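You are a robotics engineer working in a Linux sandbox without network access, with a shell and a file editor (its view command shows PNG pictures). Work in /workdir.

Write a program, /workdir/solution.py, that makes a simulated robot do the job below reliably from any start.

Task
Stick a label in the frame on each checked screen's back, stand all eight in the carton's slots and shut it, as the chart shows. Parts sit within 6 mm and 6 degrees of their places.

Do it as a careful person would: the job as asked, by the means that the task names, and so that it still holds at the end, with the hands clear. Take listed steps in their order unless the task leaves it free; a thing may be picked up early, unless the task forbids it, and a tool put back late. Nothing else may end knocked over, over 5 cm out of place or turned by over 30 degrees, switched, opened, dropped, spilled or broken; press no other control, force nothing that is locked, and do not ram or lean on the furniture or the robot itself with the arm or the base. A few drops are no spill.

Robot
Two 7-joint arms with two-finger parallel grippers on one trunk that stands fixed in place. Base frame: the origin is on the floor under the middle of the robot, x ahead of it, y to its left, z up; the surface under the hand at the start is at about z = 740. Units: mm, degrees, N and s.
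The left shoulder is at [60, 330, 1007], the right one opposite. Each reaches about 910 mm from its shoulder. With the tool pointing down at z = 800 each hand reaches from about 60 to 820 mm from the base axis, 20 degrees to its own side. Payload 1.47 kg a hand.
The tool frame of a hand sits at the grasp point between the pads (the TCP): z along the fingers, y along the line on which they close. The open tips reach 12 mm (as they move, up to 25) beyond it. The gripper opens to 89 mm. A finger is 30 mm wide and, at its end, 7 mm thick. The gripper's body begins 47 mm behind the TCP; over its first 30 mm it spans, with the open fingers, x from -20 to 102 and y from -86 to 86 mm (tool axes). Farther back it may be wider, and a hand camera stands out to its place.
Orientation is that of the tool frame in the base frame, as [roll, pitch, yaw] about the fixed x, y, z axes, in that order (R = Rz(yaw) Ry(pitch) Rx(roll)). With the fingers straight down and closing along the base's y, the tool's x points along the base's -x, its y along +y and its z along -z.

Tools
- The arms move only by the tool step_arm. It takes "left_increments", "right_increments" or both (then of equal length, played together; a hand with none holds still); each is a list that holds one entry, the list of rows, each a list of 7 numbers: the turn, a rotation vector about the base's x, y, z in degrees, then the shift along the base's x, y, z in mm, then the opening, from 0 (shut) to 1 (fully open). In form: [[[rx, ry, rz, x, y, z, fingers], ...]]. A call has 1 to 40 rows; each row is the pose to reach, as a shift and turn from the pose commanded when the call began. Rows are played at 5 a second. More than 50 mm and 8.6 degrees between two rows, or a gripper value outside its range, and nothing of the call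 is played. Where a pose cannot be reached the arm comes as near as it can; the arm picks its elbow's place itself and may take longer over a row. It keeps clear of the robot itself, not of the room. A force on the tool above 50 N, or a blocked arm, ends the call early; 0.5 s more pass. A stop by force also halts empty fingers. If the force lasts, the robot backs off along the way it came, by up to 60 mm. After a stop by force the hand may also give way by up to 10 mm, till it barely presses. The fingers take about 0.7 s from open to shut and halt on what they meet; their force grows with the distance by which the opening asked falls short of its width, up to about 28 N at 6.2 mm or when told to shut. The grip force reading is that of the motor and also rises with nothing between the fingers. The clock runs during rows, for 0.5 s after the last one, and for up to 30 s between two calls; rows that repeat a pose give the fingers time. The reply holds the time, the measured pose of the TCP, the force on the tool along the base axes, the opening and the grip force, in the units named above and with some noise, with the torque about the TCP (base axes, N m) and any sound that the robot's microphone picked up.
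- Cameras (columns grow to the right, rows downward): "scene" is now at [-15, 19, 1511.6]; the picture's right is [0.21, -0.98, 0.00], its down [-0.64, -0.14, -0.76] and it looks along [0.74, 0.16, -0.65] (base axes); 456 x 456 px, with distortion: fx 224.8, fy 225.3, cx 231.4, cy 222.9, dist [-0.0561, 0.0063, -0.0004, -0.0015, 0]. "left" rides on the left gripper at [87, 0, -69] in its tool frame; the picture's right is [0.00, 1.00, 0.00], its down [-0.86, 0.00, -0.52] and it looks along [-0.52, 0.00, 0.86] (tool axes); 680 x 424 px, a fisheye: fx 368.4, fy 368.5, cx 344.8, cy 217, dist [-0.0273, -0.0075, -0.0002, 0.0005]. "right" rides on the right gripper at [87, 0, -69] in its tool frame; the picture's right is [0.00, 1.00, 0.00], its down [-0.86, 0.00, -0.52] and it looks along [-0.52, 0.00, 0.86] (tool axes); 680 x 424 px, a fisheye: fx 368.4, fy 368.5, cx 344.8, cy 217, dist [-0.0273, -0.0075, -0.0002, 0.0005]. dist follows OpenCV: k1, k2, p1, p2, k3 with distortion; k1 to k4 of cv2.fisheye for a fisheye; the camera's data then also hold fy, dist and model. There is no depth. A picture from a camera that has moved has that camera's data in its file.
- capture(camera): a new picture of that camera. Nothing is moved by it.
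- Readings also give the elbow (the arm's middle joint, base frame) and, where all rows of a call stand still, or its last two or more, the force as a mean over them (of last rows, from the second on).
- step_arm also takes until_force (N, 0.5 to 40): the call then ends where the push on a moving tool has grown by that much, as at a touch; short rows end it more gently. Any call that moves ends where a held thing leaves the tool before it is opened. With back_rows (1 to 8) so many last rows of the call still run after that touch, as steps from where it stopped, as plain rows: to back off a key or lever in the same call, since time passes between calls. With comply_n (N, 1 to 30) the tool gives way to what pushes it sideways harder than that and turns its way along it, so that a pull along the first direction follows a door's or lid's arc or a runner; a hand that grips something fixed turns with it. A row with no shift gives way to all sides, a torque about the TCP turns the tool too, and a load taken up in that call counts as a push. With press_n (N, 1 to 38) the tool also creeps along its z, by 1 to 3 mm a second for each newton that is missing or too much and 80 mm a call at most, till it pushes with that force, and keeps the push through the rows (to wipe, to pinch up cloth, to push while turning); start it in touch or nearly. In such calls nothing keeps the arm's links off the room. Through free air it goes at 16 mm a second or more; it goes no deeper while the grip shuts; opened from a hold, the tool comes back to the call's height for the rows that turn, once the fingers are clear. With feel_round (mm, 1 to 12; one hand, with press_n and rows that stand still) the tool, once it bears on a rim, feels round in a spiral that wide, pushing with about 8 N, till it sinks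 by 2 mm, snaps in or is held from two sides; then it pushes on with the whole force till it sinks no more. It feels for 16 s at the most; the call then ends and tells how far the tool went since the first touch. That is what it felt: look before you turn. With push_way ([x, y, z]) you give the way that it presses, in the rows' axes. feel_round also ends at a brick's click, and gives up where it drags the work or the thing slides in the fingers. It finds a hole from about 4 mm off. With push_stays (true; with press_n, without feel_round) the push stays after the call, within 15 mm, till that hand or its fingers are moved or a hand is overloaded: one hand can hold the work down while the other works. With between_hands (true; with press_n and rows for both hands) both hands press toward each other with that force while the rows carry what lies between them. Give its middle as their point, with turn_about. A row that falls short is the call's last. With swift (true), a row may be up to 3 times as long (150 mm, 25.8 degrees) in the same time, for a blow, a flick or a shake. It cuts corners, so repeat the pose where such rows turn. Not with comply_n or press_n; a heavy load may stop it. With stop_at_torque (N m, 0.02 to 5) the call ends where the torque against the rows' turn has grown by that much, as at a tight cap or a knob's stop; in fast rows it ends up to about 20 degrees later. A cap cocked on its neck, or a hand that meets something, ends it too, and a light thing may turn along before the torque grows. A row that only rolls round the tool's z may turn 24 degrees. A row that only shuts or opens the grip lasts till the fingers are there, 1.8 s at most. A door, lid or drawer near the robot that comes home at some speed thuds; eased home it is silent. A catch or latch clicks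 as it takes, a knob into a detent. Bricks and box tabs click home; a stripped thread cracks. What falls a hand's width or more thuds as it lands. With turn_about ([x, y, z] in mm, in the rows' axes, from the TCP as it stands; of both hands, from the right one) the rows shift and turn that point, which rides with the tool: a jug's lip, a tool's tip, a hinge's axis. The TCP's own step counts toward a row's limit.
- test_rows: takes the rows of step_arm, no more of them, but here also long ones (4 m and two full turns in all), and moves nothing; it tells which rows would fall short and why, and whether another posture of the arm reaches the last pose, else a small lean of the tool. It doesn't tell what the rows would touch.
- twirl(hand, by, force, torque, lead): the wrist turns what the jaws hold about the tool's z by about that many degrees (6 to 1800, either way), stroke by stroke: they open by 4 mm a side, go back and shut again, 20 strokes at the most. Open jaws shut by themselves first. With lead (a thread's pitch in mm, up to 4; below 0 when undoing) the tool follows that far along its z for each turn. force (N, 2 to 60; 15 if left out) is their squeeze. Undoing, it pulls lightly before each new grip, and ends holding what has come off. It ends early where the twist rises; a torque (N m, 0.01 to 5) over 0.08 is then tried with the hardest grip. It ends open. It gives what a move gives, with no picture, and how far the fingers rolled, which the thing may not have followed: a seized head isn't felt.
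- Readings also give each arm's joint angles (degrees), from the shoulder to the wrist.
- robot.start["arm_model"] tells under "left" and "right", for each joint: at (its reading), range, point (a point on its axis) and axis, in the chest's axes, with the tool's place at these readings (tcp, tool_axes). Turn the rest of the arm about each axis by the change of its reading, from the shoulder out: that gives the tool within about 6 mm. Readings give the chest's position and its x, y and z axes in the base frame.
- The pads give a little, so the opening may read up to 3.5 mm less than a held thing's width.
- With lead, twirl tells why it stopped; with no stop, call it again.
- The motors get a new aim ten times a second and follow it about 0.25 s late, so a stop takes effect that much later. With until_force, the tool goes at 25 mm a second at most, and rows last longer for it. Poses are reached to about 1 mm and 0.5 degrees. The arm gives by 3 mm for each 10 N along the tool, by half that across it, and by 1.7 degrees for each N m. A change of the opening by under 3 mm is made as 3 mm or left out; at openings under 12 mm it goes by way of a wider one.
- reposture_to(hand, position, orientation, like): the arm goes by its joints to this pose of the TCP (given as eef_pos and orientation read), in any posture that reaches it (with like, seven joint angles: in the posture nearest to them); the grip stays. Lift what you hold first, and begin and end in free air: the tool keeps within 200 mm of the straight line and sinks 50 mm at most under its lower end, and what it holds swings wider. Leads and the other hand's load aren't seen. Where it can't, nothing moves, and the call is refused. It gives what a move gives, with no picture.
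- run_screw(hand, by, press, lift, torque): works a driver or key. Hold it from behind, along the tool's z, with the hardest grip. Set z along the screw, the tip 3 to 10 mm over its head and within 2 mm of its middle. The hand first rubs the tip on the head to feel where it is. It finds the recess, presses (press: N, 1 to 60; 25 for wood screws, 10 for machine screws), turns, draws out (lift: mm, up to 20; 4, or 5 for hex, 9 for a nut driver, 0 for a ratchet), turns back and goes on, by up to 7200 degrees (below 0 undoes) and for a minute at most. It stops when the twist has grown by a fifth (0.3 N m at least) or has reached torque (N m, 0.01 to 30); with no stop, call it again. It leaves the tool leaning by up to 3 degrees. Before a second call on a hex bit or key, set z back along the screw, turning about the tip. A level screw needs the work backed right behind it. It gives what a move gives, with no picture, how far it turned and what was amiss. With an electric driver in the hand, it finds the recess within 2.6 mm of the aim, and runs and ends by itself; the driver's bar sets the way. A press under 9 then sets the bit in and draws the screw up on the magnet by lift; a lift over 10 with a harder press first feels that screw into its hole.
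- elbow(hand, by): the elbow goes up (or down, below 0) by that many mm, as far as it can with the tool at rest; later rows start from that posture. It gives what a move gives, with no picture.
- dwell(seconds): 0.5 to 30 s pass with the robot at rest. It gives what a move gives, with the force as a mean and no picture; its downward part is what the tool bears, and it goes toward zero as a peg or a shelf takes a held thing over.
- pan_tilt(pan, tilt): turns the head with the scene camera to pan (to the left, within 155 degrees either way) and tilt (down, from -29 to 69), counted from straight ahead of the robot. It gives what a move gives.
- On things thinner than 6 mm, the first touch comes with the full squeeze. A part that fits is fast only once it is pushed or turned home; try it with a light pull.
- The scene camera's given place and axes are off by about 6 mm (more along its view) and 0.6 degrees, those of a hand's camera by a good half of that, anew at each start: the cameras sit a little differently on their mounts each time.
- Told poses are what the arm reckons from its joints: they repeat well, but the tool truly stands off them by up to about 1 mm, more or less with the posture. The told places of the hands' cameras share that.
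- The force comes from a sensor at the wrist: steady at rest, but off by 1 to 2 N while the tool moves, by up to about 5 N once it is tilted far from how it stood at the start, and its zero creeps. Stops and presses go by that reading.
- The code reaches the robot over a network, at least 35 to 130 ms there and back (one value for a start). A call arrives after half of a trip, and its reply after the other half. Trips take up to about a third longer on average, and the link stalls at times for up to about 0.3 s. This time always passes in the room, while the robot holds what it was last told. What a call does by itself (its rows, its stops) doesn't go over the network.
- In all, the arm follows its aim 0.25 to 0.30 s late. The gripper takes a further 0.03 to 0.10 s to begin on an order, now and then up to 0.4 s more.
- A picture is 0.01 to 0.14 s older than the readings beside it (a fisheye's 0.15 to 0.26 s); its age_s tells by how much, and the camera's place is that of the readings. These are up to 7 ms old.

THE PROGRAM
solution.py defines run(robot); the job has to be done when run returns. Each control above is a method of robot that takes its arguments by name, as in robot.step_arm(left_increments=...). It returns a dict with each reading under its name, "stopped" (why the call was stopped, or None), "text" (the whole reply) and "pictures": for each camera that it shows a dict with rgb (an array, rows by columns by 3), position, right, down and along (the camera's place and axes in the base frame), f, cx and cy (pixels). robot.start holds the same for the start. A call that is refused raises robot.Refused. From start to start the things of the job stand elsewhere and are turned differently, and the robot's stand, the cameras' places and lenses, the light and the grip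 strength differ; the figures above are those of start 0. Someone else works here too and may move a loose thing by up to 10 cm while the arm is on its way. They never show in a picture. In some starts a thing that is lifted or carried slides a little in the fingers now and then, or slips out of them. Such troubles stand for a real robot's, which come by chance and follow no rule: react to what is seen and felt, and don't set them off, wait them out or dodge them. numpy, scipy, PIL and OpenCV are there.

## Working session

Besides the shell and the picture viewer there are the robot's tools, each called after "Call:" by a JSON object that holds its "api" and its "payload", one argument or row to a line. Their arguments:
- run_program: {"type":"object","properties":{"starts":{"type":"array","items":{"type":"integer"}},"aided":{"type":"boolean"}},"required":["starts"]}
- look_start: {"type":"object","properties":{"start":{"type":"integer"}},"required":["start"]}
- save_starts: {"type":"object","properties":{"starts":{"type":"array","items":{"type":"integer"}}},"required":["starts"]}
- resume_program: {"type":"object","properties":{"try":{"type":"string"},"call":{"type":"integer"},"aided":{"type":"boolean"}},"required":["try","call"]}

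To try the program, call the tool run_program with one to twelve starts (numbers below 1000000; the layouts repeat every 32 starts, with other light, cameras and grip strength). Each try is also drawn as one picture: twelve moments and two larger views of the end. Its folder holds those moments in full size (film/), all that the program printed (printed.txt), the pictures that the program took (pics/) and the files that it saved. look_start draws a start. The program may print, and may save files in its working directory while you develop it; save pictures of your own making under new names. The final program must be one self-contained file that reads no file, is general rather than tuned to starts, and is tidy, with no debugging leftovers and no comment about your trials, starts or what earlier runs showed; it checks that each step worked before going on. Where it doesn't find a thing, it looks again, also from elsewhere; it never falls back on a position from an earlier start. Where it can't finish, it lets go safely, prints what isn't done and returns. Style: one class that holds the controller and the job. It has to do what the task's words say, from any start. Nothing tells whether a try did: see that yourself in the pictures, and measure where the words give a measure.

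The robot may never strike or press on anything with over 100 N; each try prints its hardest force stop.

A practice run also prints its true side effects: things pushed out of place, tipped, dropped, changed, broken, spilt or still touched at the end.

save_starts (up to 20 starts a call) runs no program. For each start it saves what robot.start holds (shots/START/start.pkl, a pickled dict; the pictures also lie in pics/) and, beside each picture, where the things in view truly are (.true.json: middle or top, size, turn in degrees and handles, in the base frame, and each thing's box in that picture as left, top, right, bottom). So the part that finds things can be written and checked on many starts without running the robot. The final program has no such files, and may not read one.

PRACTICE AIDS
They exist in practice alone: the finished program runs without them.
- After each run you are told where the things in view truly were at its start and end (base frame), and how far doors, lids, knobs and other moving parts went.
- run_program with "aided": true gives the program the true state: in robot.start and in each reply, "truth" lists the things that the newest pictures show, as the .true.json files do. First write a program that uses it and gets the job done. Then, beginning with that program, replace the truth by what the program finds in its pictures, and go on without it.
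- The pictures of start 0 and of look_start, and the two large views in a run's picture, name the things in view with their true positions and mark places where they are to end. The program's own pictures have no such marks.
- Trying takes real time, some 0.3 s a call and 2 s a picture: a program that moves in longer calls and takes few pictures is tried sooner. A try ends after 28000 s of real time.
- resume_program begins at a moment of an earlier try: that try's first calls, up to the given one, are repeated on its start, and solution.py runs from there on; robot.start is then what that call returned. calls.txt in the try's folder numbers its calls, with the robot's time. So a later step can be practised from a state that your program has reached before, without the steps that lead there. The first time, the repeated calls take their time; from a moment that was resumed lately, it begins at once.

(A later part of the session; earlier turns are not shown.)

```bash
cd /workdir/dev; sed -n 1,420p job.py
```

```text
def axes_of(z, x):
    """Orientation with the given z axis and its x axis as near as can be to x."""
    z = vec(*z) / np.linalg.norm(z)
    x = vec(*x) - z * (vec(*x) @ z)
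    x /= np.linalg.norm(x)
    return np.column_stack([x, np.cross(z, x), z])


def yaw_of(m):
    return np.degrees(np.arctan2(m[1, 0], m[0, 0]))


def flat(m):
    """The part of a transform that lies in its xy plane."""
    return pose((m[0, 3], m[1, 3], 0), turn(Z, yaw_of(m)))


def distance(a, b):
    """How far two poses are apart, in mm and in degrees."""
    return np.linalg.norm((a - b)[:3, 3]), np.linalg.norm(turn_between(a[:3, :3], b[:3, :3]))


def grid(xs, ys, zs):
    return np.stack(np.meshgrid(xs, ys, zs, indexing='ij'), -1).astype(float)


def tint(cam, one, other):
    """How much one colour outweighs another in a picture, from -1 to 1."""
    a, b = channel(cam, one), channel(cam, other)
    return (a - b) / (a + b + 10)


def pitched(deg):
    """Tool pointing ahead and deg degrees down, fingers one above the other, camera on the left."""
    return axes_of((cos(deg), 0, -sin(deg)), Y)


def finger_model(width):
    """Outline of the wide open fingers as the hand's own camera sees them (tool frame)."""
    parts = []
    for s in (1, -1):
        inner, outer = s * width / 2, s * (width / 2 + 7.5)
        parts += [edge((15, inner + 2.2 * s, 12), (15, outer - 0.8 * s, 12), Z, 0.4),
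                  edge((15, outer, 11), (15, outer, 2), s * Y, 0.8),
                  edge((12, inner, 12), (-12, inner, 12), -s * Y),
                  edge((-15, inner, 9), (-15, inner, -18), -s * Y, 2.5)]
    return np.concatenate(parts)


def carton_model():
    """Tops of the teeth between the slots, and the inner edges of the rim."""
    teeth = [moved(rectangle(15 * k, 60 * s, 2, 10, step=3, trim=0.8), pose((0, 0, -39)))
             for k in range(-3, 4) for s in (1, -1)]
    sides = [edge((-60, 85.4 * s, -2), (60, 85.4 * s, -2), s * Y, 3) for s in (1, -1)]
    return np.concatenate(teeth + sides + [edge((-69, -75, -2), (-69, 80, -2), -X)])


# The robot.
HANDS = ('left', 'right')
WIDE = 88.8                             # full opening
TIP = 22.8                              # shut fingertips beyond the TCP
TOUCH = 1.2                             # least force that tells of a contact
LEFT_SHOULDER = vec(60, 330, 1007)
DOWN = axes_of(-Z, -X)
DOWN_ACROSS = axes_of(-Z, -Y)           # fingers closing along x, camera on the right
POSTURE_RACK = (10, 10, -10, 120, 0, 60, -95)
POSTURE_DISPENSER = (95, -65, -70, 150, -110, 60, 0)
POSTURE_LABELLING = (130, -45, -70, 140, -90, 65, 10)
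LABELLING_AT = pose((430, -68, 930))    # where a screen is held, back up, between the hands
OVERLOOK = LABELLING_AT @ pose((-10, 8, 105), pitched(45))

# The bench. Where to search for each fixture, from the middle of the blue mat.
BENCH_HEIGHT = 740
RACK_NEAR, DISPENSER_NEAR, CARTON_NEAR = (98, 280, 43), (75, -290, 75.5), (144, 0, 84)
COUNT = 8
RACK_PITCH, LABEL_PITCH, SLOT_PITCH = 30, 32, 15
SEAT = -43                              # middle of a seated screen, from the carton's hinges
HOVER = 90                              # height above its seat from which a screen is lowered
FRONT_WALL, FLAP_HINGE, LID_HINGE = -67.5, 87, vec(68, 0, 1)

# A screen's frame lies in the middle of its back: x away from the notch, y to its top edge.
STANDING = pose((-1.5, 0, 0), axes_of(-X, -Y))
FRAME = pose((0, 8.2, 0))
GRIP_ALONG, GRIP_DEPTH = 40, 13
HALF_WAY = LABELLING_AT @ pose((20, 220, 25), turn(Z, 45) @ STANDING[:3, :3])
# A label's frame lies in its middle: x along its length, z out of its print.
LABEL_DEPTH = 6.8
LABEL_CREEP = vec(1, 1, 0)              # a label moves on as it is laid flat
LABEL_IN_HAND = pose((0, 0, TIP - LABEL_DEPTH + 20), axes_of(Y, Z))

RED, GREEN, BLUE, ALL = (1, 0, 0), (0, 1, 0), (0, 0, 1), (1, 1, 1)
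MAT = rectangle(0, 0, 49, 159, step=12, trim=20)
LABEL = rectangle(0, 0, 20, 11)
LABEL_ROW = np.concatenate([moved(LABEL[::2], pose((0, LABEL_PITCH * (k - 3.5), 0))) for k in range(COUNT)])
PRINT = np.stack(np.meshgrid(np.arange(-6, 19.1, 0.5), np.arange(-10, 10.1), [0]), -1)[:, :, 0]
ALIKE = 0.75                            # least correlation of two views of the same print
PLATE = rectangle(0, 0, 77.5, 34, step=3)
SCREEN = np.concatenate([PLATE, rectangle(19, -16, 47, 6, -1, 4), rectangle(0, 8.2, 21.5, 12.7),
                         rectangle(0, 8.2, 22.7, 13.9, -1)])
PLATE_TOP = np.concatenate([edge((-74, 34, 0), (74, 34, 0), -Y, 4), edge((77.5, 32, 0), (77.5, 5, 0), -X),
                            edge((-77.5, 32, 0), (-77.5, 8, 0), X)])
SCREEN_TOP = np.concatenate([PLATE_TOP, edge((-74, 37.5, -3), (74, 37.5, -3), Y, 4)])
RACK_ROW = np.concatenate([moved(SCREEN_TOP[SCREEN_TOP[:, 0, 1] > 18][::2],
                                 pose((RACK_PITCH * (k - 3.5), 0, 0)) @ STANDING) for k in range(COUNT)])
CARTON = carton_model()


class Packer:
    """Labels the screens, stands them in the carton and shuts it."""

    def __init__(self, robot):
        self.robot = robot
        self.state = robot.start
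        self.aim = {hand: self.tool(hand) for hand in HANDS}
        self.opening = {hand: WIDE for hand in HANDS}
        self.mount = {hand: np.eye(4) for hand in HANDS}    # corrections of the cameras' places
        self.mat = self.rack = self.dispenser = self.carton = None
        self.held = None                                    # the held screen in the left tool's frame
        self.as_gripped = None                              # the same, at the moment it was taken
        self.screen_home = None                             # where that screen stood in the rack
        self.label_home = None                              # where the held label lay on the dispenser
        self.label_print = None
        self.creeps = [LABEL_CREEP]                         # how far labels came to lie from the aim
        self.grip_errors = [vec(0, 0, 0)]
        self.crooked = []
        self.labelled = self.packed = 0
        self.folded = self.shut = False

    # ------------------------------------------------------------------ readings and motion

    def tool(self, hand):
        axes = Rotation.from_euler('xyz', self.state[hand + '_orientation'], degrees=True).as_matrix()
        return pose(self.state[hand + '_eef_pos'], axes)

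    def width(self, hand):
        return self.state[hand + '_width']

    def force(self, hand):
        return vec(*self.state.get(hand + '_mean force', self.state[hand + '_wrist_force']))

    def lost(self):
        """What has gone from a hand that should hold it, or None."""
        if self.held is not None and self.width('left') < 1.5:
            self.held = None
            return 'the screen slipped out of the fingers'
        if self.label_home is not None and self.width('right') < 0.15:
            self.label_home = None
            return 'the label slipped out of the fingers'
        return None

    def look(self, camera):
        """A new picture, with the corrected pose of its camera."""
        cam = dict(self.robot.capture(camera=camera)['pictures'][camera])
        cam['pose'] = pose(cam['position'], np.column_stack([cam['right'], cam['down'], cam['along']]))
        if camera in HANDS:
            tool = self.tool(camera)
            cam['pose'] = tool @ self.mount[camera] @ inv(tool) @ cam['pose']
        return cam

    def rows(self, hand, way, mm, deg):
        """(pose, opening) rows along a way of poses, openings and (pose, opening) pairs."""
        rows, here, opening = [], self.aim[hand], self.opening[hand]
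        for stop in way:
            goal, opening = stop if isinstance(stop, tuple) else (stop, opening) if np.ndim(stop) else (here, stop)
            shift, swing = goal[:3, 3] - here[:3, 3], turn_between(here[:3, :3], goal[:3, :3])
            n = max(1, int(np.ceil(max(np.linalg.norm(shift) / mm, np.linalg.norm(swing) / deg))))
            rows += [(pose(here[:3, 3] + shift * k / n, turn(swing, k / n) @ here[:3, :3]), opening)
                     for k in range(1, n + 1)]
            here = goal
        return rows

    def play(self, plan, options):
        """One call of step_arm, with each hand's rows. Returns why it was stopped, or None."""
        calls = {}
        for hand, rows in plan.items():
            origin = self.aim[hand]
            calls[hand + '_increments'] = [[
                [*turn_between(origin[:3, :3], m[:3, :3]).tolist(), *(m - origin)[:3, 3].tolist(), gap / WIDE]
                for m, gap in rows]]
        self.state = self.robot.step_arm(**calls, **options)
        stopped = self.state['stopped']
        for hand, rows in plan.items():
            self.aim[hand], self.opening[hand] = rows[-1]
            shift, swing = distance(self.aim[hand], self.tool(hand))
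            if shift > 8 or swing > 4:
                stopped = stopped or f'the {hand} arm fell short'
        if stopped:
            self.aim.update({hand: self.tool(hand) for hand in plan})
        return stopped

    def tighten(self):
        """Shut the fingers again on a load that has begun to slip. Returns what is lost, or None."""
        loads = zip(HANDS, (self.held, self.label_home))
        plan = {hand: [(self.aim[hand], 0)] * 3 for hand, load in loads if load is not None}
        if plan:
            self.play(plan, {})
        return self.lost()

    def move(self, left=(), right=(), mm=40, deg=8, rest=0, exact=False, **options):
        """Send the hands along their ways. Returns why they were stopped, or None.

        With exact, the way starts from the measured pose, which takes out the arm's standing error.
        """
        ways = {hand: way for hand, way in zip(HANDS, (left, right)) if len(way)}
        if exact:
            self.aim.update({hand: self.tool(hand) for hand in ways})
        plan = {hand: self.rows(hand, way, mm, deg) for hand, way in ways.items()}
        length = max(map(len, plan.values())) + rest
        plan = {hand: rows + rows[-1:] * (length - len(rows)) for hand, rows in plan.items()}
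        for _ in range(8):
            stopped = self.play({hand: rows[:40] for hand, rows in plan.items()}, options)
            slipping = 'left the tool' in str(stopped)
            lost = self.lost() or (slipping and self.tighten())
            if lost or (stopped and not slipping):
                return lost or stopped
            if slipping:
                # The fingers still hold their load: go on from where the hands stand.
                done = int(np.argmin(sum(vec(*(sum(distance(m, self.aim[hand])) for m, _ in rows[:40]))
                                         for hand, rows in plan.items())))
                plan = {hand: self.rows(hand, rows[done:done + 1], mm, deg) + rows[done + 1:]
                        for hand, rows in plan.items()}
                length = max(map(len, plan.values()))
                plan = {hand: rows + rows[-1:] * (length - len(rows)) for hand, rows in plan.items()}
            elif length <= 40:
                return None
            else:
                plan, length = {hand: rows[40:] for hand, rows in plan.items()}, length - 40
        return stopped

    def go(self, **ways):
        """A move through free air, which has to arrive."""
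        stopped = self.move(**ways)
        if stopped:
            raise RuntimeError(stopped)

    def raise_hand(self, hand, by, mm=15):
        self.go(**{hand: [pose(by * Z) @ self.aim[hand]]}, mm=mm)

    def reposture(self, hand, goal, like):
        """Take a hand to a pose by its joints, in the posture nearest to like."""
        angles = Rotation.from_matrix(goal[:3, :3]).as_euler('xyz', degrees=True)
        for _ in range(8):
            try:
                self.state = self.robot.reposture_to(hand=hand, position=goal[:3, 3].tolist(),
                                                     orientation=angles.tolist(), like=list(like))
            except self.robot.Refused:
                stopped = f'the {hand} arm finds no way'
                self.go(**{hand: [pose((goal - self.aim[hand])[:3, 3] / 2 + 30 * Z) @ self.aim[hand]]})
                continue
            self.aim[hand] = self.tool(hand)
            stopped = self.lost() or self.state['stopped']
            if not stopped and distance(goal, self.aim[hand])[0] < 8:
                return
            if 'left the tool' not in str(stopped):
                break
            lost = self.tighten()
            if lost:
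                raise RuntimeError(lost)
        raise RuntimeError(stopped or f'the {hand} arm fell short')

    def push(self, hand, way, force, most, step=1.5, further=0):
        """From rest in free air, push on along way till that force. Returns the force reached.

        It goes most mm at the most, and so many further once it bears on something.
        """
        free, start = self.force(hand) @ way, self.aim[hand]
        depth, load, limit = 0, 0, most
        while depth < limit and load < 0.85 * force:
            depth = min(limit, depth + np.clip((force - load) / 3, 0.5, step))
            self.go(**{hand: [pose(depth * way) @ start]}, mm=2, rest=3)
            load = free - self.force(hand) @ way
            limit = most + further * (load > TOUCH)
        return load

    # ------------------------------------------------------------------ finding the fixtures

    @staticmethod
    def mat_in(cam, near, span, step, yaws):
        """The pose of the blue mat in a picture, or None."""
        red, blue = channel(cam, RED), channel(cam, BLUE)
        image = 255 * blue / (red + blue + 10)
        mat, on_edge = fit([(cam, image)], MAT, search(cam, image, MAT, near, span, step, yaws), (10, 10, 0, 0, 0, 4))
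        return mat if share(on_edge) > 0.55 else None

    def find_mat(self):
        """Find the blue mat on the bench, which tells where to look for all else."""
        for camera, head in (('scene', None), ('left', None), ('right', None),
                             ('scene', (0, 50)), ('scene', (35, 45)), ('scene', (-35, 45))):
            if head:
                self.robot.pan_tilt(pan=head[0], tilt=head[1])
            self.mat = self.mat_in(self.look(camera), pose((450, 0, BENCH_HEIGHT)), (240, 400, 0), 8, range(-30, 31, 5))
            if self.mat is not None:
                return
        raise RuntimeError('the blue mat is not to be seen')

    def survey(self, hand, near, model, colours):
        """Set a hand's camera right by its own fingers, then find a row of things with it."""
        inward = -np.sign(near[1])
        for view, span in (((-110, 60 * inward, 240), 12), ((-130, 100 * inward, 270), 12), ((-80, 0, 240), 60)):
            self.go(**{hand: [(self.mat @ pose(near) @ pose(view, DOWN), WIDE)]}, rest=2)
            self.mount[hand] = np.eye(4)
            cam, tool, fingers = self.look(hand), self.tool(hand), finger_model(self.width(hand))
            image = channel(cam)
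            seen, on_edge = fit([(cam, image)], fingers, search(cam, image, fingers, tool, (10, 8, 12)),
                                (4, 4, 4, 0.4, 0.4, 0.4))
            if share(on_edge) < 0.8:
                continue
            self.mount[hand] = inv(seen) @ tool
            cam['pose'] = tool @ inv(seen) @ cam['pose']
            mat = self.mat_in(cam, self.mat, (30, 30, 0), 2, (-2, 0, 2))
            if mat is not None:
                self.mat = mat
            image = channel(cam, colours)
            row = search(cam, image, model, self.mat @ pose(near), (span, span, 0), 1.5, range(-4, 5, 2))
            row, on_edge = fit([(cam, image)], model, row, (5, 5, 0, 0, 0, 2))
            if share(on_edge) > 0.5:
                return row
        raise RuntimeError(f'the {hand} hand does not find its stock')

    def find_carton(self, filled):
        """Measure the carton afresh with the left camera; so many slots, from the back, hold screens."""
        height = 140 if self.held is None else 140 + 120 * abs(self.held[2, 0])
        model = CARTON[(CARTON[:, 0, 2] > -10) | (CARTON[:, 0, 0] < SLOT_PITCH * (4.5 - filled))]
        for view, span in (((-80, 10, height), 6), ((-60, 30, height + 20), 30), ((-90, 40, height + 70), 110)):
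            self.go(left=[self.carton @ pose(view, DOWN_ACROSS)], rest=2)
            cam = self.look('left')
            image = channel(cam)
            carton = search(cam, image, model, self.carton, (span, span, 0), 1 + span // 40, (-2, 0, 2))
            carton, on_edge = fit([(cam, image)], model, carton, (5, 5, 0, 0, 0, 2), 3)
            if share(on_edge) > 0.5:
                self.carton = carton
                return cam
        raise RuntimeError('the carton is not to be seen')

    # ------------------------------------------------------------------ taking and putting back

    @staticmethod
    def scoop(label, x, z):
        """The right tool, x ahead of and z above the free end of a label on the dispenser."""
        return label @ pose((x - 20, 0, z), pitched(45))

    def label_grip(self, label):
        """The right tool that takes a label levered up about its far end."""
        reach = 40 + TIP - LABEL_DEPTH
        return self.scoop(label, 40 - reach * cos(45), reach * sin(45))

    def grip_error(self):
        """How far labels have sat from the usual grip, which the next scoop allows for."""
        return np.clip(np.median(self.grip_errors, 0), -3, 3)

    def pick_label(self, k):
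        """Take a label by the end that overhangs the dispenser, scooping from below."""
        near = self.dispenser @ pose((0, LABEL_PITCH * (k - 3.5), 0))
        self.reposture('right', self.scoop(near, 0, 130), POSTURE_DISPENSER)
        for height in (60, 60, 80, 105):
            self.go(right=[(self.scoop(near, -13, height), 24)], rest=2, exact=True)
            cam = self.look('right')
            image = channel(cam, BLUE)
            label = search(cam, image, LABEL, near, (12, 12, 0), 1, range(-12, 13, 4))
            label, on_edge = fit([(cam, image)], LABEL, label, (5, 5, 0, 0, 0, 5))
            if share(on_edge) < 0.7:
                continue
            self.label_print = pattern(cam, apply(label, PRINT))
            aim = label @ pose(self.grip_error())
            self.go(right=[self.scoop(aim, -13, 50), self.scoop(aim, -13, 18.3)], mm=10, rest=1)
            self.go(right=[self.scoop(aim, -2.5, 18.3), self.label_grip(aim)], mm=4, rest=1, exact=True)
            self.go(right=[0], rest=1)
            self.label_home = aim
            stopped = self.lost() or self.move(right=[self.scoop(aim, 0, 130)], mm=15)
            if not stopped:
                return
            if self.label_home is not None:
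                raise RuntimeError(stopped)
        raise RuntimeError('a label could not be taken')

    def return_label(self):
        """Lay the held label on the dispenser again, far enough in to stay there."""
        self.reposture('right', self.scoop(self.label_home, 0, 130), POSTURE_DISPENSER)
        self.lay_label(self.label_home @ pose(14 * X), np.eye(4))
        self.raise_hand('right', 100)

    def slot(self, k):
        """A screen's pose in the k-th slot from the back."""
        return self.carton @ pose((SLOT_PITCH * (3.5 - k), 0, SEAT)) @ STANDING

    @staticmethod
    def screen_grip(slot):
        """The left tool in a screen's frame, leaning as far as the arm needs to reach the slot."""
        for lean in range(0, 50, 5):
            axes = axes_of(-Y, X) @ turn(Y, lean)
            grip = pose(vec(GRIP_ALONG, 37.5 - GRIP_DEPTH, -1.5) - TIP * axes[:, 2], axes)
            tool = pose((0, 0, HOVER)) @ slot @ grip
            arm = tool[:3, 3] - LEFT_SHOULDER
            along = arm @ tool[:3, 2]
            if np.hypot(along - 247, np.linalg.norm(arm - along * tool[:3, 2]) - 76) < 630:
                break
        return grip

    def pick_screen(self, k):
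        """Take the k-th screen from the front out of the rack, by its top edge."""
        place = self.rack @ pose((RACK_PITCH * (k - 3.5), 0, 0))
        grip = self.screen_grip(self.slot(k))
        self.reposture('left', self.rack @ pose((-40, 0, 217), DOWN_ACROSS), POSTURE_RACK)
        for view in ((-65, -10, 100), (-65, -10, 100), (-45, 0, 115), (-85, 0, 115), (-65, -10, 100)):
            self.go(left=[(place @ pose(view, DOWN_ACROSS), 16)], rest=2, exact=True)
            cam = self.look('left')
            image = channel(cam)
            screen = search(cam, image, SCREEN_TOP, place @ STANDING, (10, 0, 10))
            screen, on_edge = fit([(cam, image)], SCREEN_TOP, screen, (5, 0, 5, 1, 2, 0.3), 3)
            if share(on_edge) < 0.5:
                continue
            hold = screen @ grip
            self.go(left=[pose((0, 0, 45)) @ hold, pose((0, 0, 25)) @ hold], mm=25, rest=1)
            if self.move(left=[hold], mm=5, exact=True, until_force=5):
                self.go(left=[pose((0, 0, 60)) @ hold], mm=15)
                continue
            self.go(left=[0], rest=1)
            self.held = self.as_gripped = inv(grip) @ flat(grip @ inv(self.tool('left')) @ screen)
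```

```bash
cd /workdir/dev; sed -n 420,750p job.py
```

```text
            self.held = self.as_gripped = inv(grip) @ flat(grip @ inv(self.tool('left')) @ screen)
            self.screen_home = self.tool('left') @ self.held
            stopped = self.lost() or self.move(left=[pose((0, 0, 100)) @ hold], mm=15)
            if not stopped:
                return
            if self.held is not None:
                raise RuntimeError(stopped)
            self.go(left=[pose((0, 0, 100)) @ hold], mm=15)
        raise RuntimeError('a screen could not be taken')

    def lower_screen(self, seat, short):
        """Lower the held screen to short mm above a seat and let go. False if it meets something on the way."""
        tool = seat @ inv(self.held)
        self.go(left=[pose((0, 0, HOVER)) @ tool], rest=1)
        self.go(left=[pose((0, 0, HOVER - 2)) @ tool], exact=True)
        self.move(left=[pose((0, 0, short)) @ tool], mm=5, until_force=3.5)
        if self.held is not None and self.tool('left')[2, 3] - tool[2, 3] > short + 12:
            self.go(left=[pose((0, 0, HOVER + 10)) @ tool], mm=15)
            return False
        self.held = None
        self.go(left=[9], rest=2)
        self.raise_hand('left', 45)
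        return True

    def return_screen(self):
        """Stand the held screen in the rack again."""
        self.go(left=[pose((0, 0, HOVER + 30)) @ self.screen_home @ inv(self.held)])
        for aside in (0, 1, -1, 2, -2):
            if self.lower_screen(self.screen_home @ pose((0, 0, aside)), 1):
                self.raise_hand('left', 60)
                return
        raise RuntimeError('the screen does not go back into the rack')

    # ------------------------------------------------------------------ labelling

    def present(self, via):
        """Bring the screen, back up, under the right hand."""
        self.reposture('right', OVERLOOK, POSTURE_LABELLING)
        self.go(left=[m @ inv(self.held) for m in (*via, pose((0, 50, 0)) @ LABELLING_AT, LABELLING_AT)])

    def park_right(self):
        self.go(right=[pose((LABELLING_AT[0, 3], min(-200, self.carton[1, 3] - 280), 1020), pitched(45))])

    def inspect_screen(self):
        """Measure the held screen with the right camera. Returns the picture and the screen's pose."""
        for shift, span, yaw in (((0, 0, 0), 14, 16), ((-15, -10, 10), 24, 30), ((10, -20, 30), 24, 44)):
            self.go(right=[pose(shift) @ OVERLOOK], rest=2)
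            cam = self.look('right')
            image = channel(cam, BLUE)
            screen = self.tool('left') @ self.held
            seen = search(cam, image, SCREEN, screen, (span, span, 0), 1, range(-yaw, yaw + 1, 2))
            seen, on_edge = fit([(cam, image)], SCREEN, seen, (5, 5, 1.5, 1, 1, 3), 3)
            if share(on_edge) > 0.5:
                self.held = self.held @ flat(inv(screen) @ seen)
                return cam, seen
        raise RuntimeError('the held screen is not to be seen')

    def slide(self):
        """How far the screen has slid and turned at the fingertips since it was taken."""
        tips = pose((0, 0, TIP))
        return distance(inv(self.held) @ tips, inv(self.as_gripped) @ tips)

    def secure_screen(self, k):
        """Measure the presented screen; one that has slid goes back to the rack and is taken anew."""
        for _ in range(4):
            _, screen = self.inspect_screen()
            shift, swing = self.slide()
            if shift < 4.5 and swing < 8:
                return screen
            self.park_right()
            self.go(left=[m @ inv(self.held) for m in (pose((0, 50, 0)) @ LABELLING_AT, HALF_WAY)])
            self.return_screen()
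            self.pick_screen(k)
            self.present([HALF_WAY])
        raise RuntimeError('the screen keeps sliding in the fingers')

    def inspect_label(self):
        """Measure the held label with the left camera. Returns its offset from the usual grip.

        The left hand does the turning, since a label works loose in a hand that tilts.
        """
        presented = self.aim['left']
        for view, span, yaw in (((-15, 85, 38), 7, 18), ((-15, 95, 43), 22, 54), ((-5, 85, 33), 22, 54)):
            self.go(left=[self.aim['right'] @ inv(pose(view, axes_of(-Y, -Z)))], rest=2)
            usual = self.tool('right') @ LABEL_IN_HAND
            seen, score = match(self.look('left'), PRINT, self.label_print, usual, span, yaw)
            if score > ALIKE:
                self.go(left=[presented])
                return inv(usual) @ seen
        raise RuntimeError('the held label is not to be seen')

    def lay_label(self, place, offset):
        """Set the label's far end down, open, swing the near end down after it and press it on.

        The glue keeps the near end on the lower finger. It comes off when the fingers open
        further while the upper one bears on the label.
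        """
        depth = LABEL_DEPTH - offset[0, 3]
        askew = LABEL_IN_HAND @ pose((offset[0, 3], 0, 0)) @ inv(offset) @ inv(LABEL_IN_HAND)

        def at(pitch, gap, slope, z=0):
            axes = pitched(pitch)
            near_end = vec(20 - 40 * cos(slope), 0, 40 * sin(slope) + z)
            return place @ pose(near_end + (depth - TIP - 0.4) * axes[:, 2] + gap / 2 * axes[:, 1], axes) @ askew, gap

        self.go(right=[at(45, 0, 45, z=12)], mm=20, rest=1)
        self.go(right=[at(45, 0, 45, z=0.3)], mm=4, rest=1, exact=True)
        self.label_home = None
        self.go(right=[24], rest=1)
        slope = np.degrees(np.arctan2(depth, 24)) + 5
        self.go(right=[at(45, 24, max(slope, 31)), at(60, 24, slope + 3), at(75, 24, slope)], mm=3, deg=5)
        for force in (3.2, 3.2, 4, 4, 5):
            self.go(right=[at(90, 24, slope)], mm=3, deg=5, rest=3)
            load = self.push('right', place[:3, :3] @ vec(-0.25, 0, -1), force, 40 * sin(slope) - depth - 2.3,
                             further=3)
            self.go(right=[32], rest=1)
            self.raise_hand('right', 3, mm=1)
            if load < TOUCH:
                break
        self.go(right=[place @ pose((-20, 0, TIP + 5), pitched(90))], mm=5, rest=3)
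        if self.push('right', -Z, 4.5, 14) < 3:
            raise RuntimeError('the label could not be pressed on')
        self.raise_hand('right', 8, mm=0.8)

    def label_on_screen(self):
        """Where the label lies, in the axes of the presented screen's frame, or None."""
        for _ in range(2):
            cam, screen = self.inspect_screen()
            label, score = match(cam, PRINT, self.label_print, screen @ FRAME, 16, 18)
            if score > ALIKE:
                return inv(screen @ FRAME) @ label
        return None

    def stick_label(self, k):
        """Stick the held label into the frame on the presented screen, and see where it lies."""
        creep, home = np.median(self.creeps, 0), self.label_home
        offset = self.inspect_label()
        self.grip_errors.append(self.grip_error() + offset[:3, 3])
        for _ in range(3):
            self.lay_label(self.secure_screen(k) @ FRAME @ pose(-creep), offset)
            label = self.label_on_screen()
            if label is not None:
                break
            # It may have stayed on the finger, where it can be gripped again.
            self.label_home = home
            self.go(right=[0], rest=1)
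            offset = self.inspect_label()
        else:
            raise RuntimeError('the label does not come off the finger')
        shift, swing = distance(np.eye(4), label)
        if shift > 6 or swing > 6:
            self.crooked.append(k + 1)
        else:
            self.creeps.append(creep + label[:3, 3])

    # ------------------------------------------------------------------ packing

    def stow_screen(self, k):
        """Stand the presented screen in the k-th slot from the back."""
        carry = pose(((LABELLING_AT[0, 3] + self.carton[0, 3]) / 2 - 30, self.carton[1, 3] / 2 + 50, 1010), DOWN_ACROSS)
        for attempt, aside in enumerate((0, 0, 2.5, -2.5, 0)):
            if attempt:
                self.go(left=[carry])
                self.present([])
            if attempt or self.slide()[0] > 4.5:
                self.secure_screen(k)
            shift, swing = distance(self.held, self.as_gripped)
            if shift < 3 and swing < 1.5:
                self.held = pose((self.as_gripped - self.held)[:3, 3] / 2) @ self.held
            self.park_right()
            self.go(left=[carry])
            self.find_carton(k)
            seat = self.slot(k) @ pose((aside, 0, 0))
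            tips = apply(inv(self.carton) @ seat @ inv(self.held), [(15, 0, TIP), (-15, 0, TIP)])
            if self.lower_screen(seat, max(3, (-2 if k == 0 else -12) - tips[:, 2].min())):
                break
        else:
            raise RuntimeError('the screen does not go into its slot')
        if not self.is_seated(k):
            raise RuntimeError('the screen is not seated in its slot')

    def is_seated(self, k):
        """Whether the top of a screen shows where it stands when it is home in the k-th slot."""
        play = grid(np.arange(-5, 5.1, 0.5), [0], np.arange(-4, 4.1, 0.5)).reshape(-1, 3)
        cam = self.find_carton(k + 1)
        for view in (None, (-115, 10, 130), (-95, 40, 150)):
            if view:
                self.go(left=[self.carton @ pose(view, DOWN_ACROSS)], rest=2)
                cam = self.look('left')
            if scan(cam, channel(cam), PLATE_TOP, self.slot(k), play, 3).max() > 0.8:
                return True
        return False

    # ------------------------------------------------------------------ shutting the carton

    def fingertip(self, at, axes):
        """The tool pose that puts the shut fingertips at a point of the carton's frame."""
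        return self.carton @ pose(vec(*at) - TIP * axes[:, 2], axes)

    def flap_is_in(self, hand, side):
        """Whether plain card, seen from above, hides the grey ends of the screens."""
        cam = self.look(hand)
        warmth = tint(cam, RED, BLUE)
        ends, middle = (np.nanmedian(sample(warmth, project(cam, apply(self.carton, grid(range(-30, 31, 3), ys, [12])))))
                        for ys in (side * np.arange(70, 81), side * np.arange(20, 41, 2)))
        return ends - middle > 0.08

    def fold_flaps(self):
        """Sweep both dust flaps in and flat, so that they stay leaning over the screens."""
        def way(side, points):
            axes = axes_of((0.35, -0.4 * side, -0.85), -X)
            return [(self.fingertip((-40, side * (FLAP_HINGE + y), z), axes), 0) for y, z in points]

        def both(points, **options):
            self.go(left=way(1, points), right=way(-1, points), **options)

        sweep = [(30, 14), (15, 22)] + [(6.3 - 33 * cos(a), 4 + 33 * sin(a)) for a in (90, 75, 60, 45, 30, 15, 5)]
        views = {hand: [self.carton @ pose((-50, 115 * side, 130), DOWN)] for hand, side in zip(HANDS, (1, -1))}
        self.go(left=[(self.mat @ pose((40, 170, 260), DOWN), 0)], right=[(self.mat @ pose((40, -170, 260), DOWN), 0)])
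        for low in (12, 4, 4):
            both([(55, 120)])
            both([(55, low)], mm=25)
            both(sweep, mm=8, rest=2, exact=True)
            both([(0, 70), (40, 110)], mm=25)
            self.go(**views, rest=2)
            if self.flap_is_in('left', 1) and self.flap_is_in('right', -1):
                return
        raise RuntimeError('a dust flap does not stay folded in')

    def lid_hook(self, angle, y=62):
        """The left tool behind the lid, reaching in from the side, when the lid stands at that angle."""
        high = np.clip((angle - 30) / 130, 0, 1)
        azimuth, pitch, radius = 20 * high - 90, 50 - 35 * high, 90 - 15 * high
        axes = axes_of((cos(azimuth) * cos(pitch), sin(azimuth) * cos(pitch), -sin(pitch)), Z)
        return self.fingertip(LID_HINGE + vec(-radius * cos(angle), y, radius * sin(angle)), axes)

    def lid_hold(self, angle):
        """The left tool on top of the nearly shut lid, holding it at that angle."""
        height = 12.6 + 100 * sin(angle) / cos(angle)
        return self.fingertip(LID_HINGE + vec(-100, 62, height), axes_of((0, -cos(50), -sin(50)), Z))

    def tuck_pusher(self, x, z):
        """The right tool with the upper corner of its fingertips x behind the carton's front wall."""
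        return self.fingertip(vec(FRONT_WALL + x, -45, z) - 6.3 * pitched(45)[:, 1], pitched(45))

    def lid_is_shut(self):
        """Whether, seen from the front, the printed lid meets the printed wall with no tuck or gap between."""
        self.go(right=[self.tuck_pusher(-45, 45)], rest=2)
        cam = self.look('right')
        front = grid([FRONT_WALL - 1.5], range(0, 61, 2), np.arange(-24, 14, 0.5))
        redness = np.nanmedian(sample(tint(cam, RED, GREEN), project(cam, apply(self.carton, front))), (0, 1))
        return np.sum(redness < 0.55 * redness.max()) * 0.5 < 8.5

    def shut_lid(self):
        """Bring the lid down with the left hand, while the right pushes its tuck behind the front wall."""
        self.go(right=[self.carton @ pose((-200, -120, 150), pitched(90)), self.tuck_pusher(-110, 90)])
        behind = self.lid_hook(160, 130)
        self.go(left=[self.carton @ pose((0, 220, 140), turn(Z, 90) @ DOWN), pose((0, 0, 70)) @ behind, behind])
        self.go(left=[self.lid_hook(160)], mm=20)
        self.go(left=[self.lid_hook(angle) for angle in range(155, 25, -5)] + [self.lid_hold(20)], mm=15)
        for angle in (10, 11.5, 9, 10):
            self.go(left=[self.lid_hold(angle + 2)], right=[self.tuck_pusher(-35, 40), self.tuck_pusher(-25, 9)],
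                    mm=20, rest=1)
            self.go(left=[self.lid_hold(angle)], right=[self.tuck_pusher(-4, 9)], mm=5, rest=3, exact=True)
            self.push('right', self.carton[:3, 0], 3.2, 14, 1)
            self.go(left=[self.lid_hold(6)], mm=1, rest=1)
            self.go(right=[self.tuck_pusher(-20, 12)], mm=5)
            self.go(left=[self.lid_hold(2)], mm=2, rest=3)
            self.push('left', -Z, 9, 14)
            self.go(left=[self.lid_hold(25)], mm=10, rest=3)
            if self.lid_is_shut():
                return
        raise RuntimeError('the lid does not stay shut')

    # ------------------------------------------------------------------ the whole job

    def do_job(self):
        self.find_mat()
        self.rack = self.survey('left', RACK_NEAR, RACK_ROW, ALL)
        self.carton = self.mat @ pose(CARTON_NEAR)
        self.dispenser = self.survey('right', DISPENSER_NEAR, LABEL_ROW, BLUE)
        self.go(left=[16], right=[24])
        for k in range(COUNT):
            self.pick_label(k)
            self.pick_screen(k)
            self.present([HALF_WAY])
            self.stick_label(k)
            self.labelled += 1
            self.stow_screen(k)
            self.packed += 1
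        self.fold_flaps()
        self.folded = True
        self.shut_lid()
        self.shut = True

    def lift_hands(self):
        """Take both hands up and away from each other, clear of the work."""
        for hand, side in (('right', -1), ('left', 1)):
            here = self.tool(hand)
            self.move(**{hand: [pose((-30, 40 * side, np.clip(1000 - here[2, 3], 0, 120))) @ here]}, mm=25, exact=True)

    def let_go(self):
        """Put back what the hands still hold."""
        for load, put_back in ((self.label_home, self.return_label), (self.held, self.return_screen)):
            if load is not None:
                try:
                    put_back()
                except (RuntimeError, self.robot.Refused) as trouble:
                    print(f'Could not put back what a hand holds: {trouble}.')

    def report(self):
        undone = [f'{COUNT - self.labelled} screens have no label'] * (self.labelled < COUNT)
        undone += [f'the label on screen {k} is off its frame' for k in self.crooked]
        undone += [f'{COUNT - self.packed} screens are not in their slots'] * (self.packed < COUNT)
        undone += ['the dust flaps are not folded in'] * (not self.folded)
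        undone += ['the lid is not shut'] * (not self.shut)
        print(f"Not done: {'; '.join(undone)}." if undone else 'All eight screens are labelled and packed, '
                                                               'and the carton is shut.')

    def work(self):
        try:
            self.do_job()
        except (RuntimeError, self.robot.Refused) as trouble:
            print(f'Stopped: {trouble}.')
        self.lift_hands()
        self.let_go()
        self.report()


def run(robot):
    Packer(robot).work()
```

```bash
cd /workdir/dev; cat dbg.py; cat x11.py; ls /workdir; ls /workdir/tries 2>/dev/null | tail
```

```text
import pickle, traceback, time, os
np.set_printoptions(suppress=True, linewidth=200)
def six(m): return np.round(np.r_[m[:3, 3], Rotation.from_matrix(m[:3, :3]).as_rotvec(degrees=True)], 1)
def sx(m, idx=(0, 1, 2, 3, 4, 5)): return '[' + ' '.join(f'{a:g}' for a in six(m)[list(idx)] + 0.0) + ']'
LOG = open('log.txt', 'a', buffering=1)
def log(*a): print(*a, file=LOG)
_fit, _match = fit, match
TRUTH = False
NUM = [0]; LAST = {}; LOW = {}
def low(name, v): LOW[name] = min(LOW.get(name, 9), round(float(v), 2))
def fit(views, model, where, spread, reach=5.0):
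    w, ok = _fit(views, model, where, spread, reach)
    name = next((k for k, v in globals().items() if v is model), 'other')
    NUM[0] += 1; LAST[name] = w, share(ok); low(name, share(ok))
    pickle.dump(dict(cam=views[0][0], model=model, prior=where, pose=w, ok=ok), open(f'f{NUM[0]:03d}_{name}.pkl', 'wb'))
    log(f'  fit {NUM[0]} {name} {sx(w)} share {share(ok):.2f}')
    return w, ok
def match(cam, points, shades, where, span, yaw):
    w, sc = _match(cam, points, shades, where, span, yaw)
    NUM[0] += 1; LAST['match'] = w, sc, inv(where) @ w; low('match', sc)
    pickle.dump(dict(cam=cam, points=points, shades=shades, prior=where, pose=w), open(f'f{NUM[0]:03d}_match.pkl', 'wb'))
    log(f'  match {NUM[0]} {sx(inv(where) @ w)} score {sc:.2f}')
    return w, sc
class Dev(Packer):
    errs = []
    def things(s):
        T = s.state.get('truth') or []
        return T['things'] if isinstance(T, dict) else T
    def near(s, name, at):
        L = [t for t in s.things() if name in t['name']]
        if not L: return None
        t = min(L, key=lambda t: np.linalg.norm(vec(*t['centre']) - at[:3, 3]))
        return np.round(apply(inv(at), t['centre']), 1).tolist(), t.get('yaw'), t.get('tilt')
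    def q(s, h): return [round(a) for a in s.state[h + '_joint angles']]
    def heard(s):
        return [l[:90] for l in s.state['text'].split('\n') if not l.startswith(('left', 'right', 'clock', 'chest', 'head', 'stops so far'))]
    def who(s): return '/'.join(f.name for f in traceback.extract_stack() if f.name not in ('run', 'work', 'do_job', 'go', 'move', 'play', 'who', '<module>', 'reposture') and 'solution' in f.filename)
    def play(s, plan, options):
        r = super().play(plan, options)
        if (r and not ('changed by' in r and 'lower_screen' in s.who() and s.tool('left')[2, 3] < 837 and abs(s.held[2, 0]) < .05)) or [h for h in s.heard() if not h.startswith('stopped')]:
            m = f"!! t={s.state['clock']:.0f} k={s.packed} {s.who()} {(r or '').replace('stopped in row', 'row').replace('the force on the tool', 'F')[:52]} {[h for h in s.heard() if not h.startswith('stopped')]} w {s.width('left')} {s.width('right')} at {[s.state[h + '_eef_pos'] for h in plan]}"
            print(m); log(m)
        for h in plan:
            log(f"t={s.state['clock']:.1f} {s.who()} {h} {s.state[h + '_eef_pos']} err {sx(inv(plan[h][-1][0]) @ s.tool(h))} F {s.force(h)} w {s.width(h)} q {s.q(h)}")
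        return r
    def reposture(s, h, goal, like):
        try: super().reposture(h, goal, like)
        finally:
            log(f"t={s.state['clock']:.1f} {s.who()} repost {h} err {sx(inv(goal) @ s.tool(h))} {s.q(h)}")
            if s.heard(): print('!! repost', s.who(), s.heard())
    def look(s, cam):
        s.last_cam = super().look(cam); return s.last_cam
    def keep(s, name):
        NUM[0] += 1
        c = dict(s.last_cam); c['tools'] = {h: s.tool(h) for h in HANDS}; c['carton'] = s.carton
        pickle.dump(c, open(f's{NUM[0]:03d}_{name}.pkl', 'wb'))
    def snap(s, cam, name):
        s.look(cam); s.keep(name)
    def save(s, name):
        pickle.dump({k: v for k, v in s.__dict__.items() if k not in ('robot', 'state', 'last_cam')}, open(f'state_{name}.pkl', 'wb'))
        log(f"STATE {name} t={s.state['clock']:.1f}")
    def inspect_label(s):
        s.off = super().inspect_label(); s.offsc = LAST['match'][1]; return s.off
    def inspect_screen(s):
        r = super().inspect_screen()
        sh, sw = s.slide(); log(f'  slide {sh:.1f} {sw:.1f} {sx(inv(s.as_gripped) @ s.held, (0, 1, 5))}')
        if (sh > 4.5 or sw > 5) and 'secure' in s.who(): print(f"!! t={s.state['clock']:.0f} k={s.packed} {s.who()} slide {sx(inv(s.as_gripped) @ s.held, (0, 1, 5))}")
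        return r
    def pick_label(s, k):
        s.save(f'cycle{k}'); super().pick_label(k)
    def stick_label(s, k):
        super().stick_label(k)
        log(f"LABEL {k} lean {np.degrees(np.arcsin(abs(s.as_gripped[2, 0]))):.0f} held {sx(inv(s.as_gripped) @ s.held, (0, 1, 5))} inhand {sx(s.off, (0, 1, 5))} {s.offsc:.2f} -> label {sx(LAST['match'][2], (0, 1, 5))} {LAST['match'][1]:.2f}")
        s.errs.append(sx(LAST['match'][2], (0, 1, 5)))
        if s.things():
            scr = s.tool('left') @ s.held
            sc, ys, _ = s.near('checked screen', scr); lc, yl, tl = s.near('label', scr)
            log(f"TRUE screen {sc} {ys + 90 - yaw_of(scr):.0f} label [{lc[0] - sc[0]:.1f} {lc[1] - sc[1] - 8.2:.1f} {(yl - ys + 90) % 180 - 90:.0f}] t{tl}")
    def lay_label(s, place, offset):
        s.place, s.trace = place, [f'd{LABEL_DEPTH - offset[0, 3]:.1f}']
        super().lay_label(place, offset)
        log('X', *s.trace); s.rounds.append(str(sum(t.startswith('T') for t in s.trace) - 1))
    rounds = []
    def push(s, hand, way, force, most, step=1.5, further=0):
        F0 = s.force(hand)
        r = super().push(hand, way, force, most, step, further)
        if 'lay_label' in s.who():
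            tip = apply(inv(s.place) @ s.tool('right'), (0, 0, 23.2)); m = ''
            if s.things() and TRUTH:
                s.look('right'); c, yaw, t = s.near('label', s.place); m = f' t{t} far{c[0] + 20 * cos(t):.1f}'
            s.trace.append(f"{'T' if r > TOUCH else 'n'} F{(s.force(hand) - F0)[2]:.1f} z{tip[2]:.1f} w{s.width(hand)}{m} |")
        return r
    def fold_flaps(s):
        s.save('flaps'); super().fold_flaps()
    def shut_lid(s):
        s.save('lid'); super().shut_lid()
    def flap_is_in(s, h, side):
        r = super().flap_is_in(h, side); s.keep(f'flap_{h}'); log('FLAP', h, r)
        if not r: print('!! flap', h)
        return r
    def lid_is_shut(s):
        r = super().lid_is_shut(); s.keep('lid'); log('LID', r)
        if not r: print('!! lid not shut')
        return r
    def report(s):
        print('labels', ' '.join(s.errs), 'rounds', ''.join(s.rounds)); print('low', LOW, f"t={s.state['clock']:.0f}"); super().report()
def run(robot):
    Dev(robot).work()
class Exp(Dev):
    def play(s, plan, options):
        r = super().play(plan, options)
        s.worst = max(s.worst, np.linalg.norm(s.force('right')), np.linalg.norm(s.force('left') - s.f0)); s.dev = max(s.dev, distance(plan['right'][-1][0], s.tool('right'))[0])
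        return r
    def work(self):
        self.opening = {'left': 0, 'right': 32}; self.worst = self.dev = 0; self.f0 = self.force('left')
        self.held = self.as_gripped = inv(self.tool('left')) @ LABELLING_AT
        for x, y, yaw in ((2, 10, 22), (2, 15, 33), (2, 19, 44)):
            self.worst = self.dev = 0
            try:
                self.lay_label(pose((429.3, -66.3, 929.6)) @ FRAME, pose((x, y, 0), turn(Z, yaw)))
            except RuntimeError as e: print(e)
            print(yaw, self.worst, self.dev, self.trace)
            self.go(right=[OVERLOOK])
def run(robot):
    Exp(robot).work()
dev
pics
runs
shots
solution.py
start0
```

```bash
cd /workdir/runs; ls | tail -30; ls -d 06*/* 07*/* | head -60
```

```text
053_start4
053_start7
054_start7
055_start7
056_start7
057_start7
058_start7
059_start7
060_start7
061_start7
062_start4
062_start7
063_start4
063_start7
064_start7
065_start4
065_start7
066_start7
067_start0
067_start5
068_start5
069_start12
069_start13
069_start8
069_start9
070_start12
071_start12
072_start12
073_start12
074_start12
060_start7/calls.txt
060_start7/film
060_start7/film.png
060_start7/log.txt
060_start7/pics
060_start7/printed.txt
060_start7/solution.py
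061_start7/calls.txt
061_start7/film
061_start7/film.png
061_start7/log.txt
061_start7/pics
061_start7/printed.txt
061_start7/solution.py
062_start4/calls.txt
062_start4/f001_MAT.pkl
062_start4/f002_other.pkl
062_start4/f003_MAT.pkl
062_start4/f004_LABEL_ROW.pkl
062_start4/f005_LABEL.pkl
062_start4/film
062_start4/film.png
062_start4/log.txt
062_start4/pics
062_start4/printed.txt
062_start4/solution.py
062_start4/state_cycle0.pkl
062_start7/calls.txt
062_start7/f001_MAT.pkl
062_start7/f002_other.pkl
062_start7/f003_MAT.pkl
062_start7/f004_LABEL_ROW.pkl
062_start7/f005_LABEL.pkl
062_start7/f006_LABEL.pkl
062_start7/f007_LABEL.pkl
062_start7/f008_LABEL.pkl
062_start7/f009_LABEL.pkl
062_start7/f010_LABEL.pkl
062_start7/f011_LABEL.pkl
062_start7/f012_LABEL.pkl
062_start7/film
062_start7/film.png
062_start7/log.txt
062_start7/pics
062_start7/printed.txt
062_start7/solution.py
062_start7/state_cycle0.pkl
062_start7/state_cycle1.pkl
062_start7/state_cycle2.pkl
062_start7/state_cycle3.pkl
062_start7/state_cycle4.pkl
063_start4/calls.txt
063_start4/f001_MAT.pkl
063_start4/f002_other.pkl
063_start4/f003_MAT.pkl
063_start4/f004_LABEL_ROW.pkl
063_start4/f005_LABEL.pkl
063_start4/f006_LABEL.pkl
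063_start4/f007_LABEL.pkl
063_start4/f008_LABEL.pkl
```

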